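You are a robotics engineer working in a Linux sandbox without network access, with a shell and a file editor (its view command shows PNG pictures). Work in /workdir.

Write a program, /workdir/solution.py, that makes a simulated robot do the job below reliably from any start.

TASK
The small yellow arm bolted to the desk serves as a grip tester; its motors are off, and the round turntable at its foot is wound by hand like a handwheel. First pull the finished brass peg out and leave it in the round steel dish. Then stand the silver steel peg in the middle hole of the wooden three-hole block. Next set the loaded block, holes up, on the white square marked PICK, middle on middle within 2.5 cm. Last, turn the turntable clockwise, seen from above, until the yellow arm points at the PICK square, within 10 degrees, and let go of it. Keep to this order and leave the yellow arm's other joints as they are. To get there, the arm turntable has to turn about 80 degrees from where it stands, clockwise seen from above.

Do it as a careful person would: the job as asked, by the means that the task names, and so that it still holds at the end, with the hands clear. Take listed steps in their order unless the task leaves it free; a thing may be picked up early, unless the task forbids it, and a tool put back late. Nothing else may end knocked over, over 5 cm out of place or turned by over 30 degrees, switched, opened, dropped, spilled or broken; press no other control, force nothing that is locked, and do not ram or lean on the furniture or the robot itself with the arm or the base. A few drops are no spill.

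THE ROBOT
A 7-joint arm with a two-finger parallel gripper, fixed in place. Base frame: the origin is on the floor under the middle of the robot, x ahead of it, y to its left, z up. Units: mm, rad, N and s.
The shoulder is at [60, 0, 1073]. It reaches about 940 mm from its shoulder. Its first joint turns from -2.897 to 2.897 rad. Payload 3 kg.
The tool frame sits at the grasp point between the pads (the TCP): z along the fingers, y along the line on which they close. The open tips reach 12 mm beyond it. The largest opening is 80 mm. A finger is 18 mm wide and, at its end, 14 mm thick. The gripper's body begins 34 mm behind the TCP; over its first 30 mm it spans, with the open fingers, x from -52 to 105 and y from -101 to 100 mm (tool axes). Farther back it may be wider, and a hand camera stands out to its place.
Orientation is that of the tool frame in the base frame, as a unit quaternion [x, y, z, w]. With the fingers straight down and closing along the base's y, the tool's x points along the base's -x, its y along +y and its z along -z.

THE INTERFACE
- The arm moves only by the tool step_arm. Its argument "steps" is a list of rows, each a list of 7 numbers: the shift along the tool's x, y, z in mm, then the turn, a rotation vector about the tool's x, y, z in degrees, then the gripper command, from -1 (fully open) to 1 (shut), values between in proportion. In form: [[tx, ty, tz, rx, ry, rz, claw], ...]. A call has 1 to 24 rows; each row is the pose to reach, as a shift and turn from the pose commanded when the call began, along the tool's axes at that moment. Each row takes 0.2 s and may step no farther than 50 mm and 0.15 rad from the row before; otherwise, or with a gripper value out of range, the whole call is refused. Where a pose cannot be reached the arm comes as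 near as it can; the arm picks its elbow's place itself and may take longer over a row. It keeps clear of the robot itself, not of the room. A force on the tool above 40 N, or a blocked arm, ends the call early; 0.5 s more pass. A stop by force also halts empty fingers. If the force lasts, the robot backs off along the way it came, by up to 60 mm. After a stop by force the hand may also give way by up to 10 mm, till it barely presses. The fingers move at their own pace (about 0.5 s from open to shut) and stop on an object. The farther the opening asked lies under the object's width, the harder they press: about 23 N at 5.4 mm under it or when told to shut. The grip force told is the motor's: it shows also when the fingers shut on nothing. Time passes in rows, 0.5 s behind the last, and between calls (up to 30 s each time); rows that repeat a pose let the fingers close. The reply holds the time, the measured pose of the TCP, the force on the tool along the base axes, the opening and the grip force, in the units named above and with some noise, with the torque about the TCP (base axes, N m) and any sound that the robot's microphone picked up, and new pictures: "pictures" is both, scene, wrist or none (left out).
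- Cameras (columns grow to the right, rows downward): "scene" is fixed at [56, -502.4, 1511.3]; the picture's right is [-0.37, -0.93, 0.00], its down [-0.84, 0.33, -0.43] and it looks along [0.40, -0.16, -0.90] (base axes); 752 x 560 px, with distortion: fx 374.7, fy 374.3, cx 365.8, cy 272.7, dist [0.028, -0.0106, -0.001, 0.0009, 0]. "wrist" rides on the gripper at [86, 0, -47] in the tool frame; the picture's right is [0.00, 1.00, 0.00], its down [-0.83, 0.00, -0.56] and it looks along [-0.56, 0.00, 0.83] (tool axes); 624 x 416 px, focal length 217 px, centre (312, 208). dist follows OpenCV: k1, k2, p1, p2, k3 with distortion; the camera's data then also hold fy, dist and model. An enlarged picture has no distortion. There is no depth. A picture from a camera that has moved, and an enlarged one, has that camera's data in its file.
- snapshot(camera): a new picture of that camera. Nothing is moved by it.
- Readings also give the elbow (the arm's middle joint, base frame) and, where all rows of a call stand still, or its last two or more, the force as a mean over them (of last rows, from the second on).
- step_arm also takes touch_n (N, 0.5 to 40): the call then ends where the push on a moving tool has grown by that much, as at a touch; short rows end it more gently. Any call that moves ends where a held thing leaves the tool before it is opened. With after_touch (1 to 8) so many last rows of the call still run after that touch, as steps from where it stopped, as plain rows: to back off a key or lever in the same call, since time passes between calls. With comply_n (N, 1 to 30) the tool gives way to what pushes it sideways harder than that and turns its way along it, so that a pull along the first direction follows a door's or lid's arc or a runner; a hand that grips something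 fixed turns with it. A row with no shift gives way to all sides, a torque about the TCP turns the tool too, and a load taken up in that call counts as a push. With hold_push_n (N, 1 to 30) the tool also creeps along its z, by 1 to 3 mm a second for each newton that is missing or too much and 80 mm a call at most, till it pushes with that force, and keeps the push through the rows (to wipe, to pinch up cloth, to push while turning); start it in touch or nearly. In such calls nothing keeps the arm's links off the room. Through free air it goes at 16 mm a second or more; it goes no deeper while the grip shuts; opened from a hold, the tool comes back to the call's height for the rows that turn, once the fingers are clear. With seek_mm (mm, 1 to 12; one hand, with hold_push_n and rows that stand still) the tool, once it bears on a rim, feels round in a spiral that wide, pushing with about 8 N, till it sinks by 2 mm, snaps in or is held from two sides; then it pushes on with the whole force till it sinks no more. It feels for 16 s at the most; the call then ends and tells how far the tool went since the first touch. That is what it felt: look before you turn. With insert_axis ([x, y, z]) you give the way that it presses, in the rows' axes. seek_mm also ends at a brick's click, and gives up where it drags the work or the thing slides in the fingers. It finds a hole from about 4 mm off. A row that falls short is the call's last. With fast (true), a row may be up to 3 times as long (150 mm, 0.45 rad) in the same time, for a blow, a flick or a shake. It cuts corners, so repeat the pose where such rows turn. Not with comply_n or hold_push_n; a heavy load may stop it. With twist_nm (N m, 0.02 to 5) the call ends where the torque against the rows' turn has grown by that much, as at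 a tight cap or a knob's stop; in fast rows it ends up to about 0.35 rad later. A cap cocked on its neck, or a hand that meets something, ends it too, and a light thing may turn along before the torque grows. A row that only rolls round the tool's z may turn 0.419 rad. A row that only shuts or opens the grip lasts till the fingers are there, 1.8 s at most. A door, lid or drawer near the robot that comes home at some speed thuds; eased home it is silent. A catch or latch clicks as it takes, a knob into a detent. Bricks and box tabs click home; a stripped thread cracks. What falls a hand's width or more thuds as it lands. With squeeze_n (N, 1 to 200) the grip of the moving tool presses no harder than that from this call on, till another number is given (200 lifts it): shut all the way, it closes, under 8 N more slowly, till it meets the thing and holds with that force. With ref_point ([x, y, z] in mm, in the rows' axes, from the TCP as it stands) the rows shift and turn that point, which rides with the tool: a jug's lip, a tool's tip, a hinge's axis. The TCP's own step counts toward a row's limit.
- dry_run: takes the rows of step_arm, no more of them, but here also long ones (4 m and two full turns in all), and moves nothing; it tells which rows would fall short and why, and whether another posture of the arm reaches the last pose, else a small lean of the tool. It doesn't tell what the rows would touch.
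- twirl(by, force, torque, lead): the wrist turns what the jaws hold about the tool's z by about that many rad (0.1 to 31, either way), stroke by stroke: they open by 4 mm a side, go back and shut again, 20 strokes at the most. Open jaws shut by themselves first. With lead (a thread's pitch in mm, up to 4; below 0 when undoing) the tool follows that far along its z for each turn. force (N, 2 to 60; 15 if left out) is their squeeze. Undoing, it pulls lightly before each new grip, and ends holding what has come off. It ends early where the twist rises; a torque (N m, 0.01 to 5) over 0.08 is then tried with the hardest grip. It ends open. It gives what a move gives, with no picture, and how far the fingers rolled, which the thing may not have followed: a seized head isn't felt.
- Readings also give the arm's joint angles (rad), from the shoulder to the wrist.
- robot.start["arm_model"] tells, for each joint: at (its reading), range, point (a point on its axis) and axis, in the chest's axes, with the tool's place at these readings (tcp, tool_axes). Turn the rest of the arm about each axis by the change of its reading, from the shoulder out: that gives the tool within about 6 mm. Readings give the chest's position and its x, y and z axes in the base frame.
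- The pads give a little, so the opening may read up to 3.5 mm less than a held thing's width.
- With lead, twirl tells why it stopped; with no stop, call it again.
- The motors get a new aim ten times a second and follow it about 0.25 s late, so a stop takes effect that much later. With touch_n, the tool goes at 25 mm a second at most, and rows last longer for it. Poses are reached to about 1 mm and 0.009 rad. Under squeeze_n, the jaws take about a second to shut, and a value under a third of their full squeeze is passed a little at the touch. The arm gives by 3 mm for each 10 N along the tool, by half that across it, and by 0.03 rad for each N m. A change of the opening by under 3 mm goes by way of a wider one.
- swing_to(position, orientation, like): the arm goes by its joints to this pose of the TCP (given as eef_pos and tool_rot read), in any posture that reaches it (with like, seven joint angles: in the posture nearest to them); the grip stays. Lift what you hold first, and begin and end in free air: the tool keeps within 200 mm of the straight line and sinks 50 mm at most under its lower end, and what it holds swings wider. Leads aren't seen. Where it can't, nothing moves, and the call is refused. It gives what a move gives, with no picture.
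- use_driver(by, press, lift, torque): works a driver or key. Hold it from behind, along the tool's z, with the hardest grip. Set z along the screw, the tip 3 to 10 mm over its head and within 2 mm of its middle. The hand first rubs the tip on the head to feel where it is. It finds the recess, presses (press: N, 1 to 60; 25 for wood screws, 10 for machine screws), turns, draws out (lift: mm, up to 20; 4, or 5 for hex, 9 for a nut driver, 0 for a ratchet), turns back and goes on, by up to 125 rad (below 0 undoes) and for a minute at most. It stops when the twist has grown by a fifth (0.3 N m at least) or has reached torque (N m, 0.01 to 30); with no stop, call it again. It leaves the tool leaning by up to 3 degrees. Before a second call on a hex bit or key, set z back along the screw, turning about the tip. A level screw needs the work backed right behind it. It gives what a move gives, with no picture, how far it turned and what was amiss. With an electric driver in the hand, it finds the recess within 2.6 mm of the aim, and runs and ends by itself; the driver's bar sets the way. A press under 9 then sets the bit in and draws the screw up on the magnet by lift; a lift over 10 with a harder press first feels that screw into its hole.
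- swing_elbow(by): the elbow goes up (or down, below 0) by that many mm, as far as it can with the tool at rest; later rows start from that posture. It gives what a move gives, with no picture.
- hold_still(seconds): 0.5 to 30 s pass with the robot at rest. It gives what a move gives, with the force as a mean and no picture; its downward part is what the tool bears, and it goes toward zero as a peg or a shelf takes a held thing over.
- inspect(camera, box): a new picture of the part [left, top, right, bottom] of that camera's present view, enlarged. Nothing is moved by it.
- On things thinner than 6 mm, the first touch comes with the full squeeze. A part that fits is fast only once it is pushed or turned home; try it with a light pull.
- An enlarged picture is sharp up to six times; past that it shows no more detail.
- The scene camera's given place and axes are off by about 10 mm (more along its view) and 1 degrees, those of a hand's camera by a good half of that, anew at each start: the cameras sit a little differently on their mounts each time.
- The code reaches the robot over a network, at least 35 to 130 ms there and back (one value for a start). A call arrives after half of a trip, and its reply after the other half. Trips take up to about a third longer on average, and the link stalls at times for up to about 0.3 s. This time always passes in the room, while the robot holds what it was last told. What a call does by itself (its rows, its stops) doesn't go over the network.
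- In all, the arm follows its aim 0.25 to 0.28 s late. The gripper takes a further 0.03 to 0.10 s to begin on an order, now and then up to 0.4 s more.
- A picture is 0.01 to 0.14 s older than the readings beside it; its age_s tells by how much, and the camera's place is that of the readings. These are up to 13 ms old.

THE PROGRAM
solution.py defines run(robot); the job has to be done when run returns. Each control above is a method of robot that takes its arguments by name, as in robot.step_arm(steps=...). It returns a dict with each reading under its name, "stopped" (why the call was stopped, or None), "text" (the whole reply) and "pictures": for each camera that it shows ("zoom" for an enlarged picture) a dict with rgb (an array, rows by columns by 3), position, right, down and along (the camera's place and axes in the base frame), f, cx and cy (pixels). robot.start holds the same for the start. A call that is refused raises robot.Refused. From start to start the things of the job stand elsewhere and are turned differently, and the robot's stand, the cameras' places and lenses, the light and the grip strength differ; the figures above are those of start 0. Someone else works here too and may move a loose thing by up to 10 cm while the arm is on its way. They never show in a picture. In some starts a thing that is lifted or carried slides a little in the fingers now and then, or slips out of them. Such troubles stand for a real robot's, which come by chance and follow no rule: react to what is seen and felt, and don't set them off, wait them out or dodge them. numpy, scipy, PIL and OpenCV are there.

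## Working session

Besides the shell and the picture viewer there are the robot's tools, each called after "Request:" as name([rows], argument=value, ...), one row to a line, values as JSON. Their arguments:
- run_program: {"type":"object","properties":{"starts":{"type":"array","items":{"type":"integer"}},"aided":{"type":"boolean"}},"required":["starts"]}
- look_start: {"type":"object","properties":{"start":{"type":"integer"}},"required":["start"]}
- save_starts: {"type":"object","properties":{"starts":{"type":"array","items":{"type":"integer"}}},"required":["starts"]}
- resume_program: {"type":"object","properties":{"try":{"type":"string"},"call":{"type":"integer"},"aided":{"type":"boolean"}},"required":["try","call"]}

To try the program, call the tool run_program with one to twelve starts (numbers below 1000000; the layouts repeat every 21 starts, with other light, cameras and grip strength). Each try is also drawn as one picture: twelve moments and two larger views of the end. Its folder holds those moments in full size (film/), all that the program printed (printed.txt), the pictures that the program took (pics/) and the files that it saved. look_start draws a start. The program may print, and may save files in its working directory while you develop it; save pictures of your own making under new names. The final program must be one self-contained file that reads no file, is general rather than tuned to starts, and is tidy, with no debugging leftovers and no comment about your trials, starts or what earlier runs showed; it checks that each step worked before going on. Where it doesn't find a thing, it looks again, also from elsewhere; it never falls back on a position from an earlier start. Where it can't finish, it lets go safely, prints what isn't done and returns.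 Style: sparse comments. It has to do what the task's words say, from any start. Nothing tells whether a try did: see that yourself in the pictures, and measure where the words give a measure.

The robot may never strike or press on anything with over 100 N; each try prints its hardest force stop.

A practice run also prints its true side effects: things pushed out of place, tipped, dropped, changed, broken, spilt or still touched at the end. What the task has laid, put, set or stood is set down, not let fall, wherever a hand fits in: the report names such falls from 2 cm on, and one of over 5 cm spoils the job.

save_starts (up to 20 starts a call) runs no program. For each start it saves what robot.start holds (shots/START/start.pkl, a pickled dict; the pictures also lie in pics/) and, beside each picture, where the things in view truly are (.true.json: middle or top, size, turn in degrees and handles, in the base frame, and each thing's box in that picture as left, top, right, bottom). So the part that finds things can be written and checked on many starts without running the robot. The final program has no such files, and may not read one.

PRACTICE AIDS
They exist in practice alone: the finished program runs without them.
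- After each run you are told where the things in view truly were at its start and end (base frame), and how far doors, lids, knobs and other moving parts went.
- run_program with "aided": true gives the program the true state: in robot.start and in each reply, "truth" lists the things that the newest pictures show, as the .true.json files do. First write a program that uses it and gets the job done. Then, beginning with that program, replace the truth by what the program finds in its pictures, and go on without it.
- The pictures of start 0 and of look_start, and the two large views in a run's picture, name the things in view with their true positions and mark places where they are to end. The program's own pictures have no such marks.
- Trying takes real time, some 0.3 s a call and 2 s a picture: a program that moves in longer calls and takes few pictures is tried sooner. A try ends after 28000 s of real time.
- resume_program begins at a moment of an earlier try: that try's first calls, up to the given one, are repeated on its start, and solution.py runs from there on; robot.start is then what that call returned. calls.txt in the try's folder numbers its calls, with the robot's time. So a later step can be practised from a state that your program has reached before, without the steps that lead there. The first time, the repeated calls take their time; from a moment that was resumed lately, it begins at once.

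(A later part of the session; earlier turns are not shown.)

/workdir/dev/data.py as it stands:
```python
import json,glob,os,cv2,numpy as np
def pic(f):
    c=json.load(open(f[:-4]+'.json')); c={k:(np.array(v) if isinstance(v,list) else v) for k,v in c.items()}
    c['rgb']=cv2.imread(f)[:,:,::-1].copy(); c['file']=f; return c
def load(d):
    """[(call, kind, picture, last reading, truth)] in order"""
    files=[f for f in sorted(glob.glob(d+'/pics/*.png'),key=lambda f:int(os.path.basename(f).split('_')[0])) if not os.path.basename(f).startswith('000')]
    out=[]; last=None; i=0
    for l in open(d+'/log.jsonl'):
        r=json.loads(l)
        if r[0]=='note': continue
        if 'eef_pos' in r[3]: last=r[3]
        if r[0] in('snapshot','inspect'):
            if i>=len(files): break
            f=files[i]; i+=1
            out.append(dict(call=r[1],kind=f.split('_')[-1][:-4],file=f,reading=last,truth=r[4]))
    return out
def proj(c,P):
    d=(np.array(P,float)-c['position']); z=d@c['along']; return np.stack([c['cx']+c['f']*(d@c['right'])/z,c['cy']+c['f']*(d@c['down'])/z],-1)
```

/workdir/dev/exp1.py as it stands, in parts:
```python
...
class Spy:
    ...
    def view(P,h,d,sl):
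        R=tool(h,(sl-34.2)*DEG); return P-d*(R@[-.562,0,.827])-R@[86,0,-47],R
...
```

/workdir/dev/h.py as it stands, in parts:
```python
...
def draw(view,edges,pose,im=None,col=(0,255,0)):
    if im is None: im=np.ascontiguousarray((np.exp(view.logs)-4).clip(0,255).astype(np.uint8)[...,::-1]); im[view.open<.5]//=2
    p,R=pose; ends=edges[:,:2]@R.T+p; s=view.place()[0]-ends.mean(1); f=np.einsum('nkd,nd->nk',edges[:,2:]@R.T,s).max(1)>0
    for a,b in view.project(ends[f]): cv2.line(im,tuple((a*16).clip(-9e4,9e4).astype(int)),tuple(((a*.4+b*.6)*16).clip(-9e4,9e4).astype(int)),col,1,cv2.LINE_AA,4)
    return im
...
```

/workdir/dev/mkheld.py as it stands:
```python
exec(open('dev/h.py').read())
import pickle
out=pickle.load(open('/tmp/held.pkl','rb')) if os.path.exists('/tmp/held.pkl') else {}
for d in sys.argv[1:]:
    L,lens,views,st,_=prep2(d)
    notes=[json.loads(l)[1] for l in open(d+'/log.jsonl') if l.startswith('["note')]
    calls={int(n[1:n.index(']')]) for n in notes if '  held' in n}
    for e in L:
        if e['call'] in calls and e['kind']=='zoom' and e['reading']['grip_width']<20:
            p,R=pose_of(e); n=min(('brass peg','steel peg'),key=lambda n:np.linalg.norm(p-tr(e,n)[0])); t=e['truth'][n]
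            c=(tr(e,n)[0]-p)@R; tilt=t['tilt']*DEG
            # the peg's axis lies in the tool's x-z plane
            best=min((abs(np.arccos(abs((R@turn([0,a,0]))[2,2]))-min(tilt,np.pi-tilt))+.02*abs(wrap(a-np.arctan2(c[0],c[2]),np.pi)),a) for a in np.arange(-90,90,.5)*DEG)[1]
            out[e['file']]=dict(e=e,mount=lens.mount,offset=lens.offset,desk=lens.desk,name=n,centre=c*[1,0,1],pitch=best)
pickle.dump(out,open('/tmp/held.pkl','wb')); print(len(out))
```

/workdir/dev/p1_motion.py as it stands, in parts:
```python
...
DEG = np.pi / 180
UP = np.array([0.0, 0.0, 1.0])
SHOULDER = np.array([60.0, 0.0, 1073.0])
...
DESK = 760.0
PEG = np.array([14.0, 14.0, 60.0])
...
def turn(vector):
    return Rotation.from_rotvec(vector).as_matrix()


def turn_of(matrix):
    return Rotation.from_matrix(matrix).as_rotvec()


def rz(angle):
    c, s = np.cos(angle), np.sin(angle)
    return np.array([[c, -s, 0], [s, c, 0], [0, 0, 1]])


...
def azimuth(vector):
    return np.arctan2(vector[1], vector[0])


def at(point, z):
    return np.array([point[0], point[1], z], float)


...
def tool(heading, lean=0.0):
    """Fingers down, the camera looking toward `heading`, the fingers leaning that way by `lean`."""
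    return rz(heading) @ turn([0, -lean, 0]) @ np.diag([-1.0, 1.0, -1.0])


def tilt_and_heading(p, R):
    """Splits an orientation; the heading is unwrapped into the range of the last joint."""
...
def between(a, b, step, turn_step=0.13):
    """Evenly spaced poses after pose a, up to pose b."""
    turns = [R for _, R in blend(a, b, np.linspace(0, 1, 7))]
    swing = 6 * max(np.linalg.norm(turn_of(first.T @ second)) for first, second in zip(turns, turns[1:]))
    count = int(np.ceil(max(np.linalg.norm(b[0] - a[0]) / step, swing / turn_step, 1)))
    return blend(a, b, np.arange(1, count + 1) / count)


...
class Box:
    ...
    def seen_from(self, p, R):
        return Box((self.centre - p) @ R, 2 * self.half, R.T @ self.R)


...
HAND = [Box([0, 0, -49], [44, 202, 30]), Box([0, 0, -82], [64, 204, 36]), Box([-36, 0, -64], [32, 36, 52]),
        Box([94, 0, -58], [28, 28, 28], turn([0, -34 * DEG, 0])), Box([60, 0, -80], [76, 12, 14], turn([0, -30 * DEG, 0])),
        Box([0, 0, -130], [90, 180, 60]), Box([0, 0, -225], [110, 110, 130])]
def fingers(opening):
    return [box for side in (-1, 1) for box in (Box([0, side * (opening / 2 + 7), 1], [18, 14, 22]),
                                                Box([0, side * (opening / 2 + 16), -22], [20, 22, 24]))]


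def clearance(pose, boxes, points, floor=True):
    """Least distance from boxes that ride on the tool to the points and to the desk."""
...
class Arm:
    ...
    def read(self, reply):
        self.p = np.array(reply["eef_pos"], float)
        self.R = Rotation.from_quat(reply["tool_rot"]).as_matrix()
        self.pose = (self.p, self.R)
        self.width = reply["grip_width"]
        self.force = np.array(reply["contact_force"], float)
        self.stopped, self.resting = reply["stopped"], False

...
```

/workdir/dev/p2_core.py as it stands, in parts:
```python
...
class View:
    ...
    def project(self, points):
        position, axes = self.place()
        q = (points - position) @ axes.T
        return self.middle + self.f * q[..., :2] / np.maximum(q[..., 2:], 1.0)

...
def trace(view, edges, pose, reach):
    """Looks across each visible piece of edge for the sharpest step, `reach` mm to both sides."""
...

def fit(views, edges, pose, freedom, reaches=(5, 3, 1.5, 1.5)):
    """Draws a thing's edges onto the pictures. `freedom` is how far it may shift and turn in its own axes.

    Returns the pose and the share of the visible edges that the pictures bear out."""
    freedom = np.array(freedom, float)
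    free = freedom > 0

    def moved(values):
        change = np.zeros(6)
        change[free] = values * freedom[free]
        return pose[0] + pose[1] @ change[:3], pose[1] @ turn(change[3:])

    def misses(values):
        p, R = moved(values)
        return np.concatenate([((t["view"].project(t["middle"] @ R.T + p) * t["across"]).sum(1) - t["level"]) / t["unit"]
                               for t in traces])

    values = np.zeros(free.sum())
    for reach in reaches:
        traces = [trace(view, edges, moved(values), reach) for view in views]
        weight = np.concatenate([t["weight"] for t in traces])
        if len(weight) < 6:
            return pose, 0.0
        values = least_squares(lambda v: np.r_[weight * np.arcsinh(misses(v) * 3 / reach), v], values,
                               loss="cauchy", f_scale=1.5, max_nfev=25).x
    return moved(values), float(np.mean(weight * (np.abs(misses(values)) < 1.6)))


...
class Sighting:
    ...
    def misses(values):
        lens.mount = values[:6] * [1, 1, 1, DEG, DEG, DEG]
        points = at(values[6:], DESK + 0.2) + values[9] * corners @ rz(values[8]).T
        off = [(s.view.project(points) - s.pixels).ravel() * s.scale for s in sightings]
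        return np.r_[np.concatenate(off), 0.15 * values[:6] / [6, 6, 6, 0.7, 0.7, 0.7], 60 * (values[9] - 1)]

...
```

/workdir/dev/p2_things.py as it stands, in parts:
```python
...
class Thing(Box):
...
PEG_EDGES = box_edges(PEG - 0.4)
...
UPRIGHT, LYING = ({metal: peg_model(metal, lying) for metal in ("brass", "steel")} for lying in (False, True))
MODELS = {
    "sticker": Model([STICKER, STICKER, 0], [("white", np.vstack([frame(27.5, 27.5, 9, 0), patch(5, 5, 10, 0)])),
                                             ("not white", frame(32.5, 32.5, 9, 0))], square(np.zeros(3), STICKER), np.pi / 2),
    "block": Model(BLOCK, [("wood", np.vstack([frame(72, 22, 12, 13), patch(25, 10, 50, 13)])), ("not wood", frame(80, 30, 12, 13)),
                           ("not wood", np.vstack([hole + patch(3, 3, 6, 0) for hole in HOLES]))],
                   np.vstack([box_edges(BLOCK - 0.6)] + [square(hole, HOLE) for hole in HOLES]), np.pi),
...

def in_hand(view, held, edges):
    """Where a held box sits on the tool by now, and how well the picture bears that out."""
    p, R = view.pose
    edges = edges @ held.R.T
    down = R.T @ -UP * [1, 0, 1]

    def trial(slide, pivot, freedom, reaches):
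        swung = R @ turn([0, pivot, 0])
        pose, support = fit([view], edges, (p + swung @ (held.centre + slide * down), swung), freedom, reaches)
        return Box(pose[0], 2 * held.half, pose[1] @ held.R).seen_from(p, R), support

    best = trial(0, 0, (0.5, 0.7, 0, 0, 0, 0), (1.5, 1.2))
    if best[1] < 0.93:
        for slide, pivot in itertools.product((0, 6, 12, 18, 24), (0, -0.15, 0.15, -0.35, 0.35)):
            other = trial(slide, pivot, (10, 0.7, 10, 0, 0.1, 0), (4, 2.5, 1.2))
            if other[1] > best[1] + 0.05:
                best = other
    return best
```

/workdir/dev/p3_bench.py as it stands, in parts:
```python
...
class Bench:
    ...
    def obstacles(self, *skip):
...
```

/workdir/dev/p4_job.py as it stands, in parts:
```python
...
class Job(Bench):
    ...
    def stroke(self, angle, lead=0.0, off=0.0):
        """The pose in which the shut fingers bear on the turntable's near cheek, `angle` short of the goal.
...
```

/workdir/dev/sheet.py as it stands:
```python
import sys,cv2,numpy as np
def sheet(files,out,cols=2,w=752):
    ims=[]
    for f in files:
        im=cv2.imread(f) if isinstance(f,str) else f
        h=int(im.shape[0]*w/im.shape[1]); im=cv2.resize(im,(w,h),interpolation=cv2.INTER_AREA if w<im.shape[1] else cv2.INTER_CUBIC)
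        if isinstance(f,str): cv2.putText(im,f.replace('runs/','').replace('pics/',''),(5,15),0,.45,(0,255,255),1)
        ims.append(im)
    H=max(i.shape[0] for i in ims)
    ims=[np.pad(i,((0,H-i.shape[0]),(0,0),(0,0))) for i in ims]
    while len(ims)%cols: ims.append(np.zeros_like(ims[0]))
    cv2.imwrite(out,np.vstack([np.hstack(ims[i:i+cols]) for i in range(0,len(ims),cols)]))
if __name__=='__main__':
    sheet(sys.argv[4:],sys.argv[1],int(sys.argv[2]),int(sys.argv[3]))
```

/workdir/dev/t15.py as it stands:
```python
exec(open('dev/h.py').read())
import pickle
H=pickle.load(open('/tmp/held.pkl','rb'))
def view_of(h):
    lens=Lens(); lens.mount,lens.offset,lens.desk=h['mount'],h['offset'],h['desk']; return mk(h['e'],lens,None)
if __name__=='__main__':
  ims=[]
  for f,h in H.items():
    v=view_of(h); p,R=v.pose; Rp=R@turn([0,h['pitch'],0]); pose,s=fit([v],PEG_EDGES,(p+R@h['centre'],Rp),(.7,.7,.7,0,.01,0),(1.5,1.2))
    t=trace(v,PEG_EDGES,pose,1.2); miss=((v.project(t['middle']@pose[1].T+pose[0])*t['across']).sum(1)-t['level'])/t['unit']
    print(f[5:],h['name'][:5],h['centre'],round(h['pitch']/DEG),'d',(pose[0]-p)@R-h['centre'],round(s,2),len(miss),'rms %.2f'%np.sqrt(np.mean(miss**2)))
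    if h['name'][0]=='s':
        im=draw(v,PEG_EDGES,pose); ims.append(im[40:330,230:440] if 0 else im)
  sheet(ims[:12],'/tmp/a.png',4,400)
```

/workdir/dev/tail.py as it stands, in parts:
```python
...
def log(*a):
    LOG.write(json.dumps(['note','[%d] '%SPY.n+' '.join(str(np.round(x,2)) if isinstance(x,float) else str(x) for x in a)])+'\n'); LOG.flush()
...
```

View /workdir/runs/012_start5/film.png

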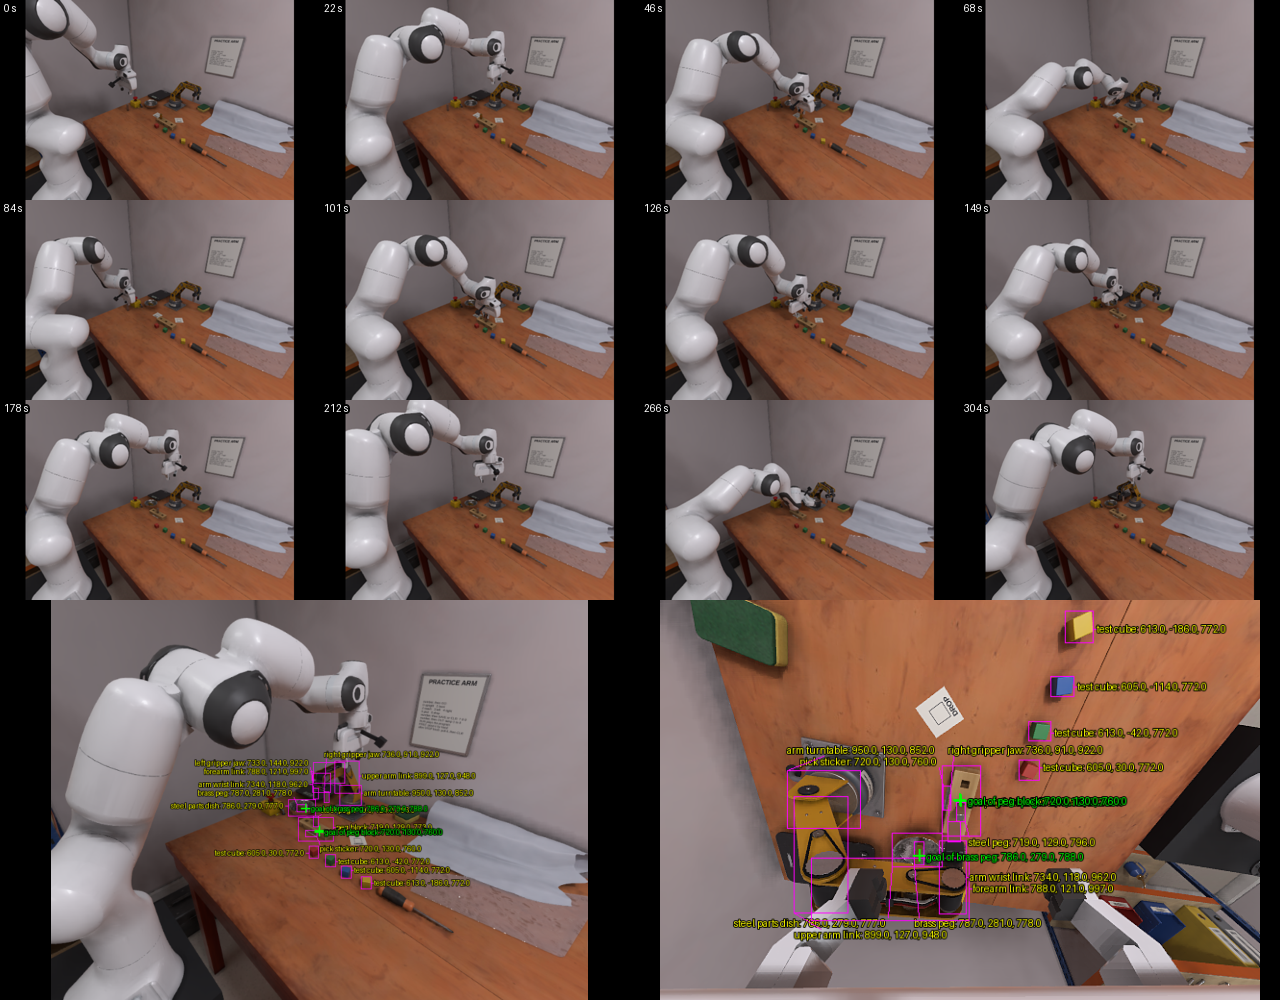

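```bash
cd /workdir; cat > dev/t16.py <<'E'
import os; os.environ['PARTS']='p1_motion p2_core p2_things p3_bench p4_job'
exec(open('dev/h.py').read())
class A: width=0; claw=1
def stretch(p,R):
    flange = p - 207 * R[:, 2]; inward = SHOULDER - flange; inward = inward - R[:, 2] * (inward @ R[:, 2])
    return np.linalg.norm(flange + 88 * inward / np.linalg.norm(inward) - SHOULDER)
def job(u,v):
    j=Job.__new__(Job); j.arm=A(); j.holding=None; j.clutter=np.zeros((0,3)); a=np.array([60+u,v,0.])
    j.pick=Box(a+[-230,0,760],[60,60,0])
    j.things={'foot plate':Thing(MODELS['foot plate'],a+[0,0,764],0.),'stop button':Thing(MODELS['stop button'],a+[-260,250,788],0.),'dish':Thing(MODELS['dish'],a+[-150,200,777],0.),'steel':Thing(UPRIGHT['steel'],a+[-230,0,796],0.),'block':Thing(MODELS['block'],a+[-230,0,773],np.pi/2)}
    return j
def way_in(self, angle):
    axis = at(self.things["foot plate"].centre, 0)
    away = azimuth(axis - self.pick.centre)
    def at_angle(values): return [np.interp(angle/DEG,(0,40,80),column) for column in np.transpose(values)]
    out=[]
    for x,y,z,yaw,lean in (at_angle(T) for T in TAB):
        out.append((axis+rz(away)@[x,y,DESK+z], tool(away+yaw*DEG,lean*DEG)@rz(np.pi)))
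    return out+[self.stroke(angle,8,OFF)]
TAB=[[(-220,170,230,-26,35),(-240,130,220,-26,25),(-265,10,205,-26,17)],[(-80,150,150,-22,68),(-150,115,160,-26,60),(-190,40,170,-26,52)]]
OFF=30
if __name__=='__main__':
  B=HAND+fingers(0)
  for u,v in((890,130),(840,80),(908,0),(900,-46)):
    j=job(u,v); print(u,v)
    for th in (90,80,60,40,20,10,0):
        j.heading=np.pi+th*DEG; P=j.obstacles(); w=way_in(j,th*DEG); w2=w+[j.stroke(th*DEG,8)]
        print('  ',th,'clear',[round(min(clearance(q,B,P) for q in between(a,b,10))) for a,b in zip(w,w2[1:])],round(clearance(w[0],B,P)),'stretch',[round(max(stretch(*q) for q in between(a,b,10))) for a,b in zip(w,w2[1:])],[round(stretch(*q)) for q in w2+[j.stroke(th*DEG)]],[round(tilt_and_heading(*q)[1]/DEG) for q in w],'hand',round(clearance(j.stroke(th*DEG),HAND,P)))
  for l in open('runs/012_start5/log.jsonl'):
    r=json.loads(l)
    if r[0]=='step_arm' and 220<r[1]<227: print(r[1],stretch(np.array(r[3]['eef_pos']),Rotation.from_quat(r[3]['tool_rot']).as_matrix()),r[3]['joint angles'][3])
E
python3 dev/t16.py
```

```text
890 130
   90 clear [96, 12, 0] 129 stretch [531, 632, 663] [513, 531, 632, 663, 663] [154, 154, 168] hand 7
   80 clear [96, 11, 1] 129 stretch [531, 626, 657] [513, 531, 626, 657, 659] [154, 154, 168] hand 9
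   60 clear [100, 12, 2] 139 stretch [561, 625, 650] [536, 561, 625, 650, 655] [154, 154, 152] hand 6
   40 clear [92, 13, 1] 150 stretch [592, 650, 663] [564, 592, 650, 663, 671] [154, 154, 151] hand 12
   20 clear [77, 12, -1] 111 stretch [627, 681, 683] [573, 627, 681, 683, 691] [154, 156, 154] hand 11
   10 clear [53, 11, 0] 81 stretch [644, 696, 695] [578, 644, 696, 692, 700] [154, 157, 155] hand 13
   0 clear [29, 9, -1] 58 stretch [662, 711, 709] [584, 662, 711, 702, 709] [154, 158, 155] hand 8
840 80
   90 clear [96, 12, 0] 129 stretch [468, 583, 614] [453, 468, 583, 614, 614] [154, 154, 168] hand 7
   80 clear [96, 11, 1] 129 stretch [468, 577, 608] [453, 468, 577, 608, 609] [154, 154, 168] hand 9
   60 clear [100, 12, 2] 139 stretch [496, 569, 595] [472, 496, 569, 595, 599] [154, 154, 152] hand 6
   40 clear [92, 13, 1] 150 stretch [527, 589, 605] [498, 527, 589, 605, 612] [154, 154, 151] hand 12
   20 clear [77, 12, -1] 111 stretch [561, 619, 622] [506, 561, 619, 622, 630] [154, 156, 154] hand 11
   10 clear [53, 11, 0] 81 stretch [579, 633, 632] [511, 579, 633, 631, 639] [154, 157, 155] hand 13
   0 clear [29, 9, -1] 58 stretch [597, 647, 646] [516, 597, 647, 640, 648] [154, 158, 155] hand 8
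908 0
   90 clear [96, 12, 0] 129 stretch [518, 656, 687] [509, 518, 656, 687, 686] [154, 154, 168] hand 7
   80 clear [96, 11, 1] 129 stretch [518, 648, 680] [509, 518, 648, 680, 680] [154, 154, 168] hand 9
   60 clear [100, 12, 2] 139 stretch [541, 629, 657] [518, 541, 629, 657, 660] [154, 154, 152] hand 6
   40 clear [92, 13, 1] 150 stretch [566, 640, 659] [534, 566, 640, 659, 665] [154, 154, 151] hand 12
   20 clear [77, 12, -1] 111 stretch [601, 663, 671] [538, 601, 663, 671, 678] [154, 156, 154] hand 11
   10 clear [53, 11, 0] 81 stretch [619, 675, 678] [541, 619, 675, 678, 685] [154, 157, 155] hand 13
   0 clear [29, 9, -1] 58 stretch [637, 689, 688] [544, 637, 689, 686, 693] [154, 158, 155] hand 8
900 -46
   90 clear [96, 12, 0] 129 stretch [506, 656, 687] [500, 506, 656, 687, 686] [154, 154, 168] hand 7
   80 clear [96, 11, 1] 129 stretch [506, 648, 680] [500, 506, 648, 680, 680] [154, 154, 168] hand 9
   60 clear [100, 12, 2] 139 stretch [527, 623, 651] [504, 527, 623, 651, 655] [154, 154, 152] hand 6
   40 clear [92, 13, 1] 150 stretch [550, 628, 649] [515, 550, 628, 649, 655] [154, 154, 151] hand 12
   20 clear [77, 12, -1] 111 stretch [584, 649, 659] [518, 584, 649, 659, 666] [154, 156, 154] hand 11
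   10 clear [53, 11, 0] 81 stretch [602, 660, 665] [520, 602, 660, 665, 672] [154, 157, 155] hand 13
   0 clear [29, 9, -1] 58 stretch [620, 673, 673] [523, 620, 673, 672, 680] [154, 158, 155] hand 8
221 707.8983893452448 0.742
222 708.6145373486028 0.735
223 702.0233666265275 0.826
224 713.5399749215273 0.625
225 718.0389577700694 0.445
226 717.7032881530223 0.449
```

```bash
cd /workdir; ls -la /tmp/held.pkl; python3 dev/mkheld.py runs/012_start4 runs/012_start5 runs/012_start8; python3 dev/t15.py
```

```text
-rw-r--r-- 1 agent agent 78684 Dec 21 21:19 /tmp/held.pkl
31
011_start1/pics/054_zoom.png brass [10.48 -0.   16.37] 36 d [-0.57 -0.19 -0.12] 1.0 14 rms 0.42
011_start1/pics/059_zoom.png brass [10.02  0.   16.07] 36 d [-0.43  0.11  0.62] 1.0 14 rms 0.44
011_start1/pics/093_zoom.png steel [ 0.42  0.   15.1 ] 0 d [-0.07  0.37  0.61] 1.0 23 rms 0.51
011_start1/pics/098_zoom.png steel [-0.28  0.   15.6 ] 0 d [0.49 0.25 0.04] 1.0 23 rms 0.64
011_start1/pics/104_zoom.png steel [ 0.62 -0.   15.2 ] 0 d [ 0.12  0.22 -0.26] 1.0 23 rms 0.41
011_start1/pics/110_zoom.png steel [ 0.27 -0.   15.2 ] 0 d [ 0.12 -0.02  0.25] 1.0 23 rms 0.49
012_start4/pics/054_zoom.png brass [11.1  -0.   17.77] 36 d [0.01 0.26 0.94] 1.0 14 rms 0.24
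012_start4/pics/059_zoom.png brass [11.57 -0.   17.74] 36 d [-0.63 -0.08  0.24] 1.0 14 rms 0.25
012_start4/pics/093_zoom.png steel [-0.34  0.   27.5 ] -1 d [ 1.6   0.55 -0.91] 0.83 23 rms 1.01
012_start4/pics/164_zoom.png steel [-14.74  -0.    14.64] -72 d [ 0.07 -0.29  0.06] 1.0 23 rms 0.57
012_start4/pics/169_zoom.png steel [-14.66  -0.    13.73] -72 d [-0.76 -0.07  0.32] 1.0 23 rms 0.50
012_start4/pics/175_zoom.png steel [-14.76  -0.    13.91] -72 d [-0.51 -0.12  0.19] 1.0 23 rms 0.49
012_start4/pics/198_zoom.png steel [6.77 0.   7.9 ] 1 d [-0.31  0.36  0.53] 1.0 23 rms 0.38
012_start4/pics/234_zoom.png steel [-15.02  -0.    13.04] -72 d [ 0.18 -0.17  0.54] 1.0 23 rms 0.59
012_start4/pics/239_zoom.png steel [-15.41   0.    13.2 ] -72 d [-0.29 -0.02  0.02] 0.96 23 rms 0.62
012_start4/pics/262_zoom.png steel [ 0.3  0.  13.1] 0 d [-1.16 -0.06  1.08] 0.98 23 rms 0.51
012_start4/pics/268_zoom.png steel [-0.5 -0.  13.9] 0 d [ 0.24 -0.01 -0.1 ] 1.0 23 rms 0.43
012_start4/pics/273_zoom.png steel [-0.2  0.  13. ] 0 d [0.62 0.35 0.47] 0.96 23 rms 0.45
012_start4/pics/278_zoom.png steel [-0.38 -0.   13.6 ] 0 d [0.36 0.22 0.01] 0.96 23 rms 0.42
012_start5/pics/054_zoom.png brass [11.07 -0.   15.81] 36 d [-0.2   0.08  0.2 ] 1.0 14 rms 0.52
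012_start5/pics/059_zoom.png brass [10.98 -0.   16.29] 36 d [-1.04 -0.06  0.41] 1.0 14 rms 0.33
012_start5/pics/092_zoom.png steel [-1.18 -0.   14.1 ] 0 d [ 0.06 -0.07  0.54] 0.83 23 rms 1.05
012_start5/pics/097_zoom.png steel [-0.62 -0.   14.39] -4 d [ 0.17 -0.19  0.32] 1.0 23 rms 0.49
012_start5/pics/102_zoom.png steel [-0.7  -0.   13.88] -4 d [0.54 0.03 0.67] 1.0 23 rms 0.65
012_start5/pics/111_zoom.png steel [-0.83 -0.   14.18] -4 d [0.64 0.06 0.39] 1.0 23 rms 0.55
012_start8/pics/057_zoom.png brass [ 7.88  0.   17.96] 30 d [ 0.71 -0.07  0.33] 1.0 14 rms 0.44
012_start8/pics/062_zoom.png brass [ 8.04 -0.   17.98] 30 d [-0.5  -0.18  0.55] 1.0 14 rms 0.19
012_start8/pics/069_zoom.png brass [ 7.58 -0.   18.45] 30 d [0.02 0.09 0.3 ] 1.0 14 rms 0.29
012_start8/pics/103_zoom.png steel [-1.77 -0.   15.1 ] 0 d [-0.65  0.18  0.37] 1.0 23 rms 0.33
012_start8/pics/108_zoom.png steel [-1.04  0.   15.07] -4 d [ 0.39  0.14 -0.12] 1.0 23 rms 0.54
012_start8/pics/113_zoom.png steel [-1.47 -0.   14.56] -4 d [0.83 0.39 0.5 ] 1.0 23 rms 0.49/workdir/dev/mkheld.py:13: RuntimeWarning: invalid value encountered in arccos
  best=min((abs(np.arccos(abs((R@turn([0,a,0]))[2,2]))-min(tilt,np.pi-tilt))+.02*abs(wrap(a-np.arctan2(c[0],c[2]),np.pi)),a) for a in np.arange(-90,90,.5)*DEG)[1]
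```

```bash
cd /workdir; cat > dev/t17.py <<'E'
exec(open('dev/t15.py').read().split("if __name__")[0])
ims=[]
for f in ('012_start4/pics/093_zoom.png','012_start5/pics/092_zoom.png','012_start4/pics/169_zoom.png','012_start8/pics/103_zoom.png'):
    h=H['runs/'+f]; v=view_of(h); p,R=v.pose; Rp=R@turn([0,h['pitch'] if abs(h['pitch'])>.2 else 0,0])
    a=np.ascontiguousarray((np.exp(v.logs)-4).clip(0,255).astype(np.uint8)[...,::-1])
    ims+=[a,draw(v,PEG_EDGES,(p+R@h['centre'],Rp))]
print(a.shape)
sheet(ims,'/tmp/a.png',2,760)
E
python3 dev/t17.py
```

```text
(416, 624, 3)
```

View /tmp/a.png

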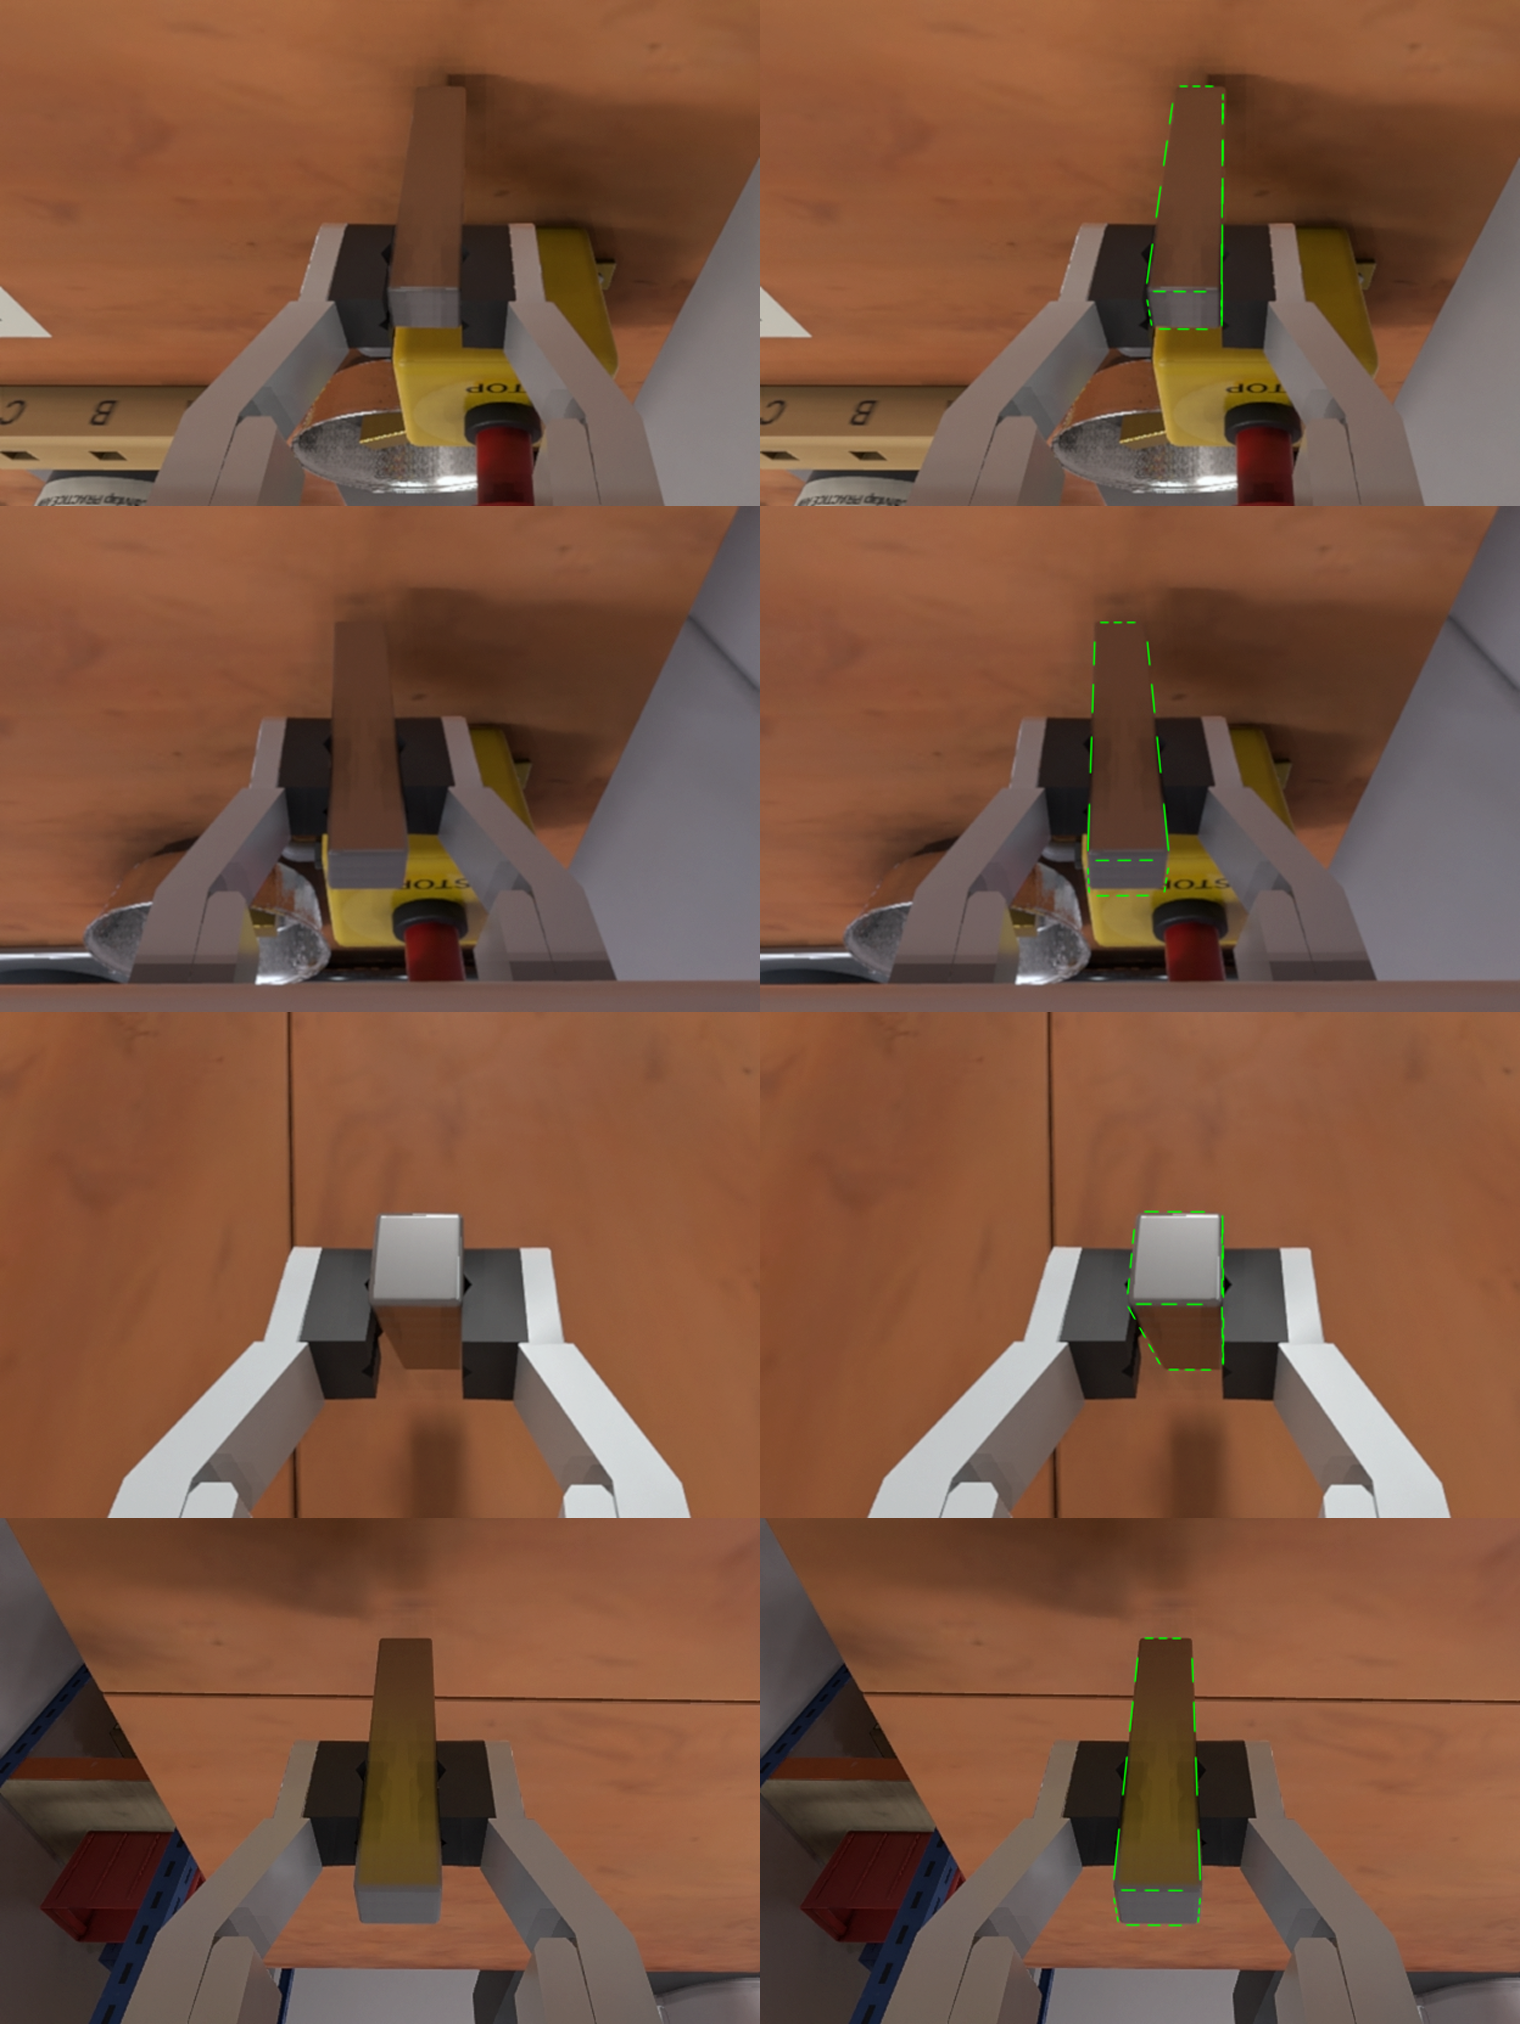

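```bash
cd /workdir; python3 - <<'E'
import re
p='dev/p2_core.py'; s=open(p).read()
s=s.replace("def fit(views, edges, pose, freedom, reaches=(5, 3, 1.5, 1.5)):","def fit(views, edges, pose, freedom, reaches, tolerance=1.7):")
s=s.replace("float(np.mean(weight * (np.abs(misses(values)) < 1.6)))","float(np.mean(weight / (1 + (misses(values) / tolerance) ** 4)))")
open(p,'w').write(s)
p='dev/p2_things.py'; s=open(p).read()
s=s[:s.index("def in_hand")]+'''def in_hand(view, held, edges):
    """Where a held box sits on the tool by now, and how well the picture bears that out."""
    p, R = view.pose
    edges = edges @ held.R.T
    down = R.T @ -UP * [1, 0, 1]

    def trial(slide, pivot, play, reaches, doubt):
        swung = R @ turn([0, pivot, 0])
        freedom = (play, 0.7, play, 0, 0.04 * bool(pivot), 0)
        (centre, axes), support = fit([view], edges, (p + swung @ (held.centre + slide * down), swung), freedom, reaches, 1.2)
        return support - doubt, Box(centre, 2 * held.half, axes @ held.R).seen_from(p, R)

    trials = [trial(0, 0, 0.6, (2, 1.2), 0)]
    if trials[0][0] < 0.88:
        trials += [trial(slide, 0, 1.5, (2.5, 1.2), 0.06) for slide in range(-3, 34, 3)]
    if max(support for support, _ in trials) < 0.8:
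        trials += [trial(slide, side * pivot, 3, (3.5, 2, 1.2), 0.14) for slide in (0, 6, 12, 18)
                   for pivot in (0.07, 0.16, 0.28, 0.42, 0.6) for side in (-1, 1)]
    return max(trials, key=lambda found: found[0])
'''
open(p,'w').write(s)
E
cat > dev/t18.py <<'E'
exec(open('dev/t15.py').read().split("if __name__")[0])
rng=np.random.default_rng(0); rows=[]
for f,h in H.items():
    v=view_of(h); p,R=v.pose; pitch=h['pitch'] if abs(h['pitch'])>.2 else 0; true=Box(h['centre'],PEG,turn([0,pitch,0])); down=R.T@-UP*[1,0,1]; out=[]
    t0=time.time()
    for slide,piv in((0,0),(0,0),(5,0),(14,0),(0,.08),(0,-.2),(10,.3)):
        T=turn([0,-piv,0]); prior=Box(T@true.centre-slide*down+rng.normal(0,.6,3)*[1,.3,1],PEG,T@true.R)
        s,b=in_hand(v,prior,PEG_EDGES)
        foot=lambda b:b.centre+30*b.R[:,2]
        e=foot(b)-foot(true); out.append('%5.1f %5.1f %3.0f %.2f'%(e[0],e[2],turn_of(b.R@true.R.T)[1]/DEG,s))
    print(f[9:16],f[-12:-9],h['name'][:2],'%3.0f'%(pitch/DEG),' |'.join(out),'%.1fs'%(time.time()-t0))
E
python3 dev/t18.py
```

```text
start1/ 054 br  36  -0.6  -0.1  -0 0.97 | -0.6  -0.1  -0 0.96 | -0.6  -0.1  -0 0.91 | -0.7  -0.1  -0 0.91 | -2.1   1.0  -5 0.98 |  4.7  -5.3  11 0.85 | -2.5   1.3  -7 0.85 2.4s
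start1/ 059 br  36   0.0   0.4   0 0.92 |  0.0   0.4   0 0.92 | -0.5   0.6   0 0.89 | -0.5   0.7   0 0.89 | -2.0   1.8  -5 0.92 |  4.7  -4.5  11 0.96 | -0.5   0.7  -0 0.85 2.2s
start1/ 093 st   0  -0.3   0.8   0 0.93 | -0.5   0.9   0 0.91 | -0.5   0.9   0 0.85 | -0.5   0.9   0 0.85 | -0.1   0.2  -2 0.79 | -0.0   0.2  -2 0.79 | -0.1   0.2  -2 0.79 6.0s
start1/ 098 st   0   0.2   0.2   0 0.94 |  0.3   0.1   0 0.93 |  0.2   0.2   0 0.87 |  0.3   0.1   0 0.91 |  0.5  -0.4  -2 0.79 |  0.5  -0.4  -2 0.79 |  0.5  -0.4  -2 0.79 5.7s
start1/ 104 st   0  -0.1  -0.1   0 0.93 | -0.8   0.8   0 0.89 | -0.9   0.8   0 0.83 |  0.0  -0.2   0 0.89 |  0.2  -0.5  -0 0.82 |  9.3  -3.1  11 0.81 | -0.5   0.2  -2 0.80 4.3s
start1/ 110 st   0   0.0   0.6   0 0.95 |  0.2   0.4   0 0.96 |  0.7  -0.2   0 0.85 |  0.3   0.4   0 0.90 | -0.1  -0.6  -5 0.80 | 10.8  -1.6  11 0.82 |  0.4   0.0  -2 0.83 3.1s
start4/ 054 br  36  -0.1   1.0   0 1.00 | -0.1   1.0   0 1.00 | -0.0   1.0   0 0.94 | -0.0   1.0   0 0.94 | -1.2   1.9  -5 0.99 |  8.7  -5.5  11 0.86 | -0.8   1.6  -3 0.85 2.2s
start4/ 059 br  36  -0.7   0.3   0 0.99 | -0.6   0.2   0 0.99 | -0.7   0.3   0 0.93 | -0.7   0.3   0 0.93 | -2.0   1.3  -5 0.99 |  6.7  -5.6  11 0.84 | -1.3   0.8  -2 0.86 2.3s
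start4/ 093 st   0  -0.1   0.1   0 0.70 | -0.1   0.2   0 0.70 |  0.7  -1.3  -2 0.69 | -0.6   0.9   1 0.69 | -5.8   0.9  -5 0.79 |  0.7  -1.2  -2 0.69 |  0.7  -1.2  -2 0.69 12.3s
start4/ 164 st -72  -0.2   0.1   0 0.91 |  0.5  -0.2   0 0.92 |  0.4  -0.1   0 0.86 | -1.6   0.8   0 0.87 | -2.3   1.1  -0 0.77 |  6.5   8.5  11 0.81 | -2.4   1.2  -0 0.76 4.1s
start4/ 169 st -72  -1.2   0.6  -0 0.90 | -1.3   0.6  -0 0.90 | -4.8   2.5  -0 0.90 | -2.1   1.1  -0 0.85 |  4.3  19.9  19 0.82 |  1.9  12.5  11 0.87 |  3.5  18.1  17 0.81 4.2s
start4/ 175 st -72  -1.3   0.7   0 0.91 | -1.1   0.5   0 0.91 | -1.2   0.6   0 0.88 | -4.0   2.1   0 0.90 | -4.2  -2.3  -5 0.80 |  7.1   8.2  11 0.89 |  3.9  17.9  17 0.80 2.7s
start4/ 198 st   0   0.7   0.4   0 0.85 |  0.7   0.4   0 0.85 | -1.2   0.9   0 0.85 | -1.2   0.9   0 0.85 | -0.8  -0.3  -5 0.91 | -0.9   0.2  -3 0.85 | -0.9   0.1  -3 0.85 4.1s
start4/ 234 st -72  -0.4   0.9   0 0.88 |  0.0   0.6   0 0.86 |  0.0   0.6   0 0.81 | -0.1   0.7   0 0.82 |  0.3   0.7   0 0.75 |  7.4  10.8  11 0.76 |  0.1   0.7   0 0.75 5.5s
start4/ 239 st -72  -0.3   0.1  -0 0.96 | -0.2  -0.0  -0 0.96 | -0.6   0.3  -0 0.91 | -0.5   0.2  -0 0.91 | -1.7   0.6  -0 0.83 | -0.7   0.2  -0 0.79 | -1.7   0.6  -0 0.82 5.4s
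start4/ 262 st   0  -1.2   1.4   0 0.87 | -1.2   1.3   0 0.88 | -1.2   1.4   0 0.83 | -1.2   1.4   0 0.83 | -1.1   0.9  -2 0.82 | -1.1   0.9  -2 0.82 | -1.1   0.9  -2 0.82 5.6s
start4/ 268 st   0  -0.2   0.1   0 0.95 | -0.3   0.2   0 0.95 | -0.2   0.1   0 0.89 | -0.2   0.1   0 0.89 |  0.2  -0.6  -2 0.82 |  0.2  -0.7  -2 0.82 |  0.2  -0.6  -2 0.82 6.2s
start4/ 273 st   0   0.2   0.7   0 0.93 |  0.1   0.7   0 0.93 |  0.2   0.7   0 0.87 |  0.2   0.7   0 0.87 |  0.3   0.4  -1 0.81 |  0.3   0.4  -1 0.81 |  0.3   0.1  -2 0.77 5.9s
start4/ 278 st   0   0.1   0.1   0 0.95 |  0.0   0.2   0 0.94 |  0.0   0.1   0 0.89 |  0.0   0.2   0 0.90 |  0.1  -0.0  -1 0.82 |  0.1  -0.0  -1 0.82 |  0.2  -0.4  -2 0.80 5.6s
start5/ 054 br  36  -0.2   0.2   0 0.92 |  0.4  -0.8   0 0.88 | -0.2   0.2   0 0.87 | -0.2   0.2   0 0.86 | -1.3   1.0  -5 0.95 | -1.2   1.0  -4 0.82 | -1.7   1.2  -6 0.81 3.9s
start5/ 059 br  36  -1.1   0.5  -0 0.97 | -1.0   0.4  -0 0.97 | -1.1   0.5  -0 0.92 | -1.1   0.5  -0 0.91 | -2.3   1.3  -5 1.00 | -2.1   1.1  -4 0.86 | -1.9   1.1  -3 0.86 3.5s
start5/ 092 st   0  -0.6   1.3   0 0.67 | 14.8  -2.9  21 0.66 | 14.8  -2.9  21 0.65 | 20.4 -17.6  34 0.67 | -3.2  -0.8  -5 0.68 | 14.8  -2.9  21 0.66 | 14.8  -2.9  21 0.66 12.4s
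start5/ 097 st   0  -1.2   1.0   0 0.94 | -1.1   1.0   0 0.94 | -1.2   1.0   0 0.88 | -1.2   1.0   0 0.88 | -1.2   1.0   0 0.81 | -1.2   1.0   0 0.80 | -0.9   0.4  -2 0.80 15.0s
start5/ 102 st   0  -0.7   1.3   0 0.90 | -0.7   1.3   0 0.90 | -0.8   1.3   0 0.84 | -0.8   1.3   0 0.84 | -0.9   1.6   1 0.78 | -1.0   1.6   1 0.78 | -0.5   0.8  -2 0.74 12.0s
start5/ 111 st   0  -0.6   1.0   0 0.94 | -0.6   1.0   0 0.94 | -0.7   1.0   0 0.86 | -0.7   1.0   0 0.85 | -0.3   0.4  -2 0.78 | -0.8   1.2   1 0.81 | -0.3   0.4  -2 0.78 9.8s
start8/ 057 br  30   0.7   0.3  -0 0.95 |  0.7   0.3  -0 0.95 |  0.7   0.3  -0 0.89 |  0.8   0.2  -0 0.93 |  0.0   0.5  -5 0.91 |  4.1  -2.6  11 0.92 |  1.0   0.2   1 0.84 5.5s
start8/ 062 br  30  -0.5   0.6   0 1.00 | -0.5   0.5   0 1.00 | -0.5   0.6   0 0.94 | -0.6   0.6   0 0.94 | -1.3   0.8  -5 0.96 |  8.2  -4.6  11 0.81 | -0.5   0.5   1 0.86 4.4s
start8/ 069 br  30   0.1   0.3   0 0.99 |  0.0   0.3   0 0.99 |  0.0   0.3   0 0.93 | -0.0   0.3   0 0.93 | -0.8   0.6  -5 0.96 |  7.9  -4.5  11 0.82 |  0.0   0.3   0 0.86 4.6s
start8/ 103 st   0  -0.3   0.3   0 0.92 | -0.2   0.3   0 0.92 | -0.2   0.3   0 0.86 | -0.3   0.3   0 0.86 | -0.4   0.6   1 0.85 | -0.1  -0.1  -2 0.83 | -0.1  -0.1  -2 0.83 10.3s
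start8/ 108 st   0  -0.7   0.3   0 0.85 | -0.7   0.3   0 0.86 | -0.9   0.8   2 0.84 | -0.9   0.7   2 0.83 | -0.9   0.7   2 0.83 | -0.9   0.7   2 0.83 | -0.6  -0.1  -2 0.77 17.4s
start8/ 113 st   0  -0.2   0.9   0 0.86 | -0.1   0.9   0 0.86 | -0.1   0.9   0 0.81 | -0.3   1.1   0 0.84 |  0.0   0.5  -1 0.79 |  2.9  -1.6   8 0.82 |  0.0   0.5  -1 0.79 11.4s
```

```bash
cd /workdir; cat > dev/t17.py <<'E'
exec(open('dev/t15.py').read().split("if __name__")[0])
ims=[]
for f in ('012_start4/pics/093_zoom.png','012_start5/pics/092_zoom.png','012_start5/pics/097_zoom.png'):
    h=H['runs/'+f]; v=view_of(h); p,R=v.pose
    s,b=in_hand(v,Box(h['centre'],PEG),PEG_EDGES)
    pose,s=fit([v],PEG_EDGES,(p+R@h['centre'],R),(1.5,.7,1.5,0,0,0),(2,1.2),1.2)
    t=trace(v,PEG_EDGES,pose,1.2); miss=((v.project(t['middle']@pose[1].T+pose[0])*t['across']).sum(1)-t['level'])/t['unit']
    print(f,s,(pose[0]-p)@R)
    for m,a,w in zip(t['middle'],miss,t['weight']): print('  ',m,'%.1f %.2f'%(a,w))
    a=np.ascontiguousarray((np.exp(v.logs)-4).clip(0,255).astype(np.uint8)[...,::-1])
    ims+=[a[40:340,230:420],draw(v,PEG_EDGES,pose)[40:340,230:420]]
sheet(ims,'/tmp/a.png',6,330)
E
python3 dev/t17.py
```

```text
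012_start4/pics/093_zoom.png 0.7025571747192912 [-0.51  0.02 27.68]
   [ -3.63  -6.8  -29.8 ] -0.3 1.00
   [  0.   -6.8 -29.8] -0.1 1.00
   [  3.63  -6.8  -29.8 ] 0.2 1.00
   [ -3.63   6.8  -29.8 ] -0.8 1.00
   [  0.    6.8 -29.8] -1.3 1.00
   [  3.63   6.8  -29.8 ] -1.2 1.00
   [ -6.8   -3.63 -29.8 ] 0.1 1.00
   [ -6.8   0.  -29.8] 0.0 1.00
   [ -6.8    3.63 -29.8 ] 0.1 1.00
   [  6.8   -3.63 -29.8 ] -2.1 1.00
   [  6.8   0.  -29.8] -2.2 1.00
   [  6.8    3.63 -29.8 ] -2.1 1.00
   [ 6.8  -3.63 29.8 ] -0.3 1.00
   [ 6.8  0.  29.8] 0.4 1.00
   [ 6.8   3.63 29.8 ] -0.1 1.00
   [  6.8   -6.8  -21.23] 0.3 1.00
   [ 6.8  -6.8  -7.08] 0.6 1.00
   [ 6.8  -6.8   7.07] 1.1 1.00
   [ 6.8  -6.8  21.23] 1.3 1.00
   [  6.8    6.8  -21.23] -0.6 1.00
   [ 6.8   6.8  -7.08] -0.9 1.00
   [6.8  6.8  7.07] 1.2 1.00
   [ 6.8   6.8  21.23] 2.0 1.00
012_start5/pics/092_zoom.png 0.6716406616360954 [-1.31 -0.06 14.79]
   [ -3.63  -6.8  -29.8 ] -1.5 1.00
   [  0.   -6.8 -29.8] -1.9 1.00
   [  3.63  -6.8  -29.8 ] 0.2 1.00
   [ -3.63   6.8  -29.8 ] 1.0 1.00
   [  0.    6.8 -29.8] 0.6 1.00
   [  3.63   6.8  -29.8 ] 0.3 1.00
   [ -6.8   -3.63 -29.8 ] -1.4 1.00
   [ -6.8   0.  -29.8] -1.4 1.00
   [ -6.8    3.63 -29.8 ] -1.4 1.00
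   [  6.8   -3.63 -29.8 ] 0.1 1.00
   [  6.8   0.  -29.8] -0.0 1.00
   [  6.8    3.63 -29.8 ] -0.1 1.00
   [ 6.8  -3.63 29.8 ] 0.2 1.00
   [ 6.8  0.  29.8] -0.1 0.61
   [ 6.8   3.63 29.8 ] -0.5 0.46
   [  6.8   -6.8  -21.23] 1.0 1.00
   [ 6.8  -6.8  -7.08] 1.1 1.00
   [ 6.8  -6.8   7.07] -0.2 1.00
   [ 6.8  -6.8  21.23] -0.0 1.00
   [  6.8    6.8  -21.23] 0.1 1.00
   [ 6.8   6.8  -7.08] -0.8 1.00
   [6.8  6.8  7.07] -1.6 1.00
   [ 6.8   6.8  21.23] -0.8 1.00
012_start5/pics/097_zoom.png 0.9432488322117546 [-1.82 -0.1  15.38]
   [ -3.63  -6.8  -29.8 ] 0.6 1.00
   [  0.   -6.8 -29.8] 0.0 1.00
   [  3.63  -6.8  -29.8 ] -0.1 1.00
   [ -3.63   6.8  -29.8 ] 0.0 1.00
   [  0.    6.8 -29.8] 0.1 1.00
   [  3.63   6.8  -29.8 ] 0.1 1.00
   [ -6.8   -3.63 -29.8 ] -0.0 1.00
   [ -6.8   0.  -29.8] -0.0 1.00
   [ -6.8    3.63 -29.8 ] -0.0 1.00
   [  6.8   -3.63 -29.8 ] 0.6 1.00
   [  6.8   0.  -29.8] -0.1 1.00
   [  6.8    3.63 -29.8 ] -0.2 1.00
   [ 6.8  -3.63 29.8 ] 0.1 1.00
   [ 6.8  0.  29.8] 0.0 1.00
   [ 6.8   3.63 29.8 ] -0.1 1.00
   [  6.8   -6.8  -21.23] 1.1 1.00
   [ 6.8  -6.8  -7.08] 1.2 1.00
   [ 6.8  -6.8   7.07] -0.2 1.00
   [ 6.8  -6.8  21.23] -0.1 1.00
   [  6.8    6.8  -21.23] -0.3 1.00
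   [ 6.8   6.8  -7.08] -0.9 1.00
   [6.8  6.8  7.07] 0.3 1.00
   [ 6.8   6.8  21.23] -0.3 1.00
```

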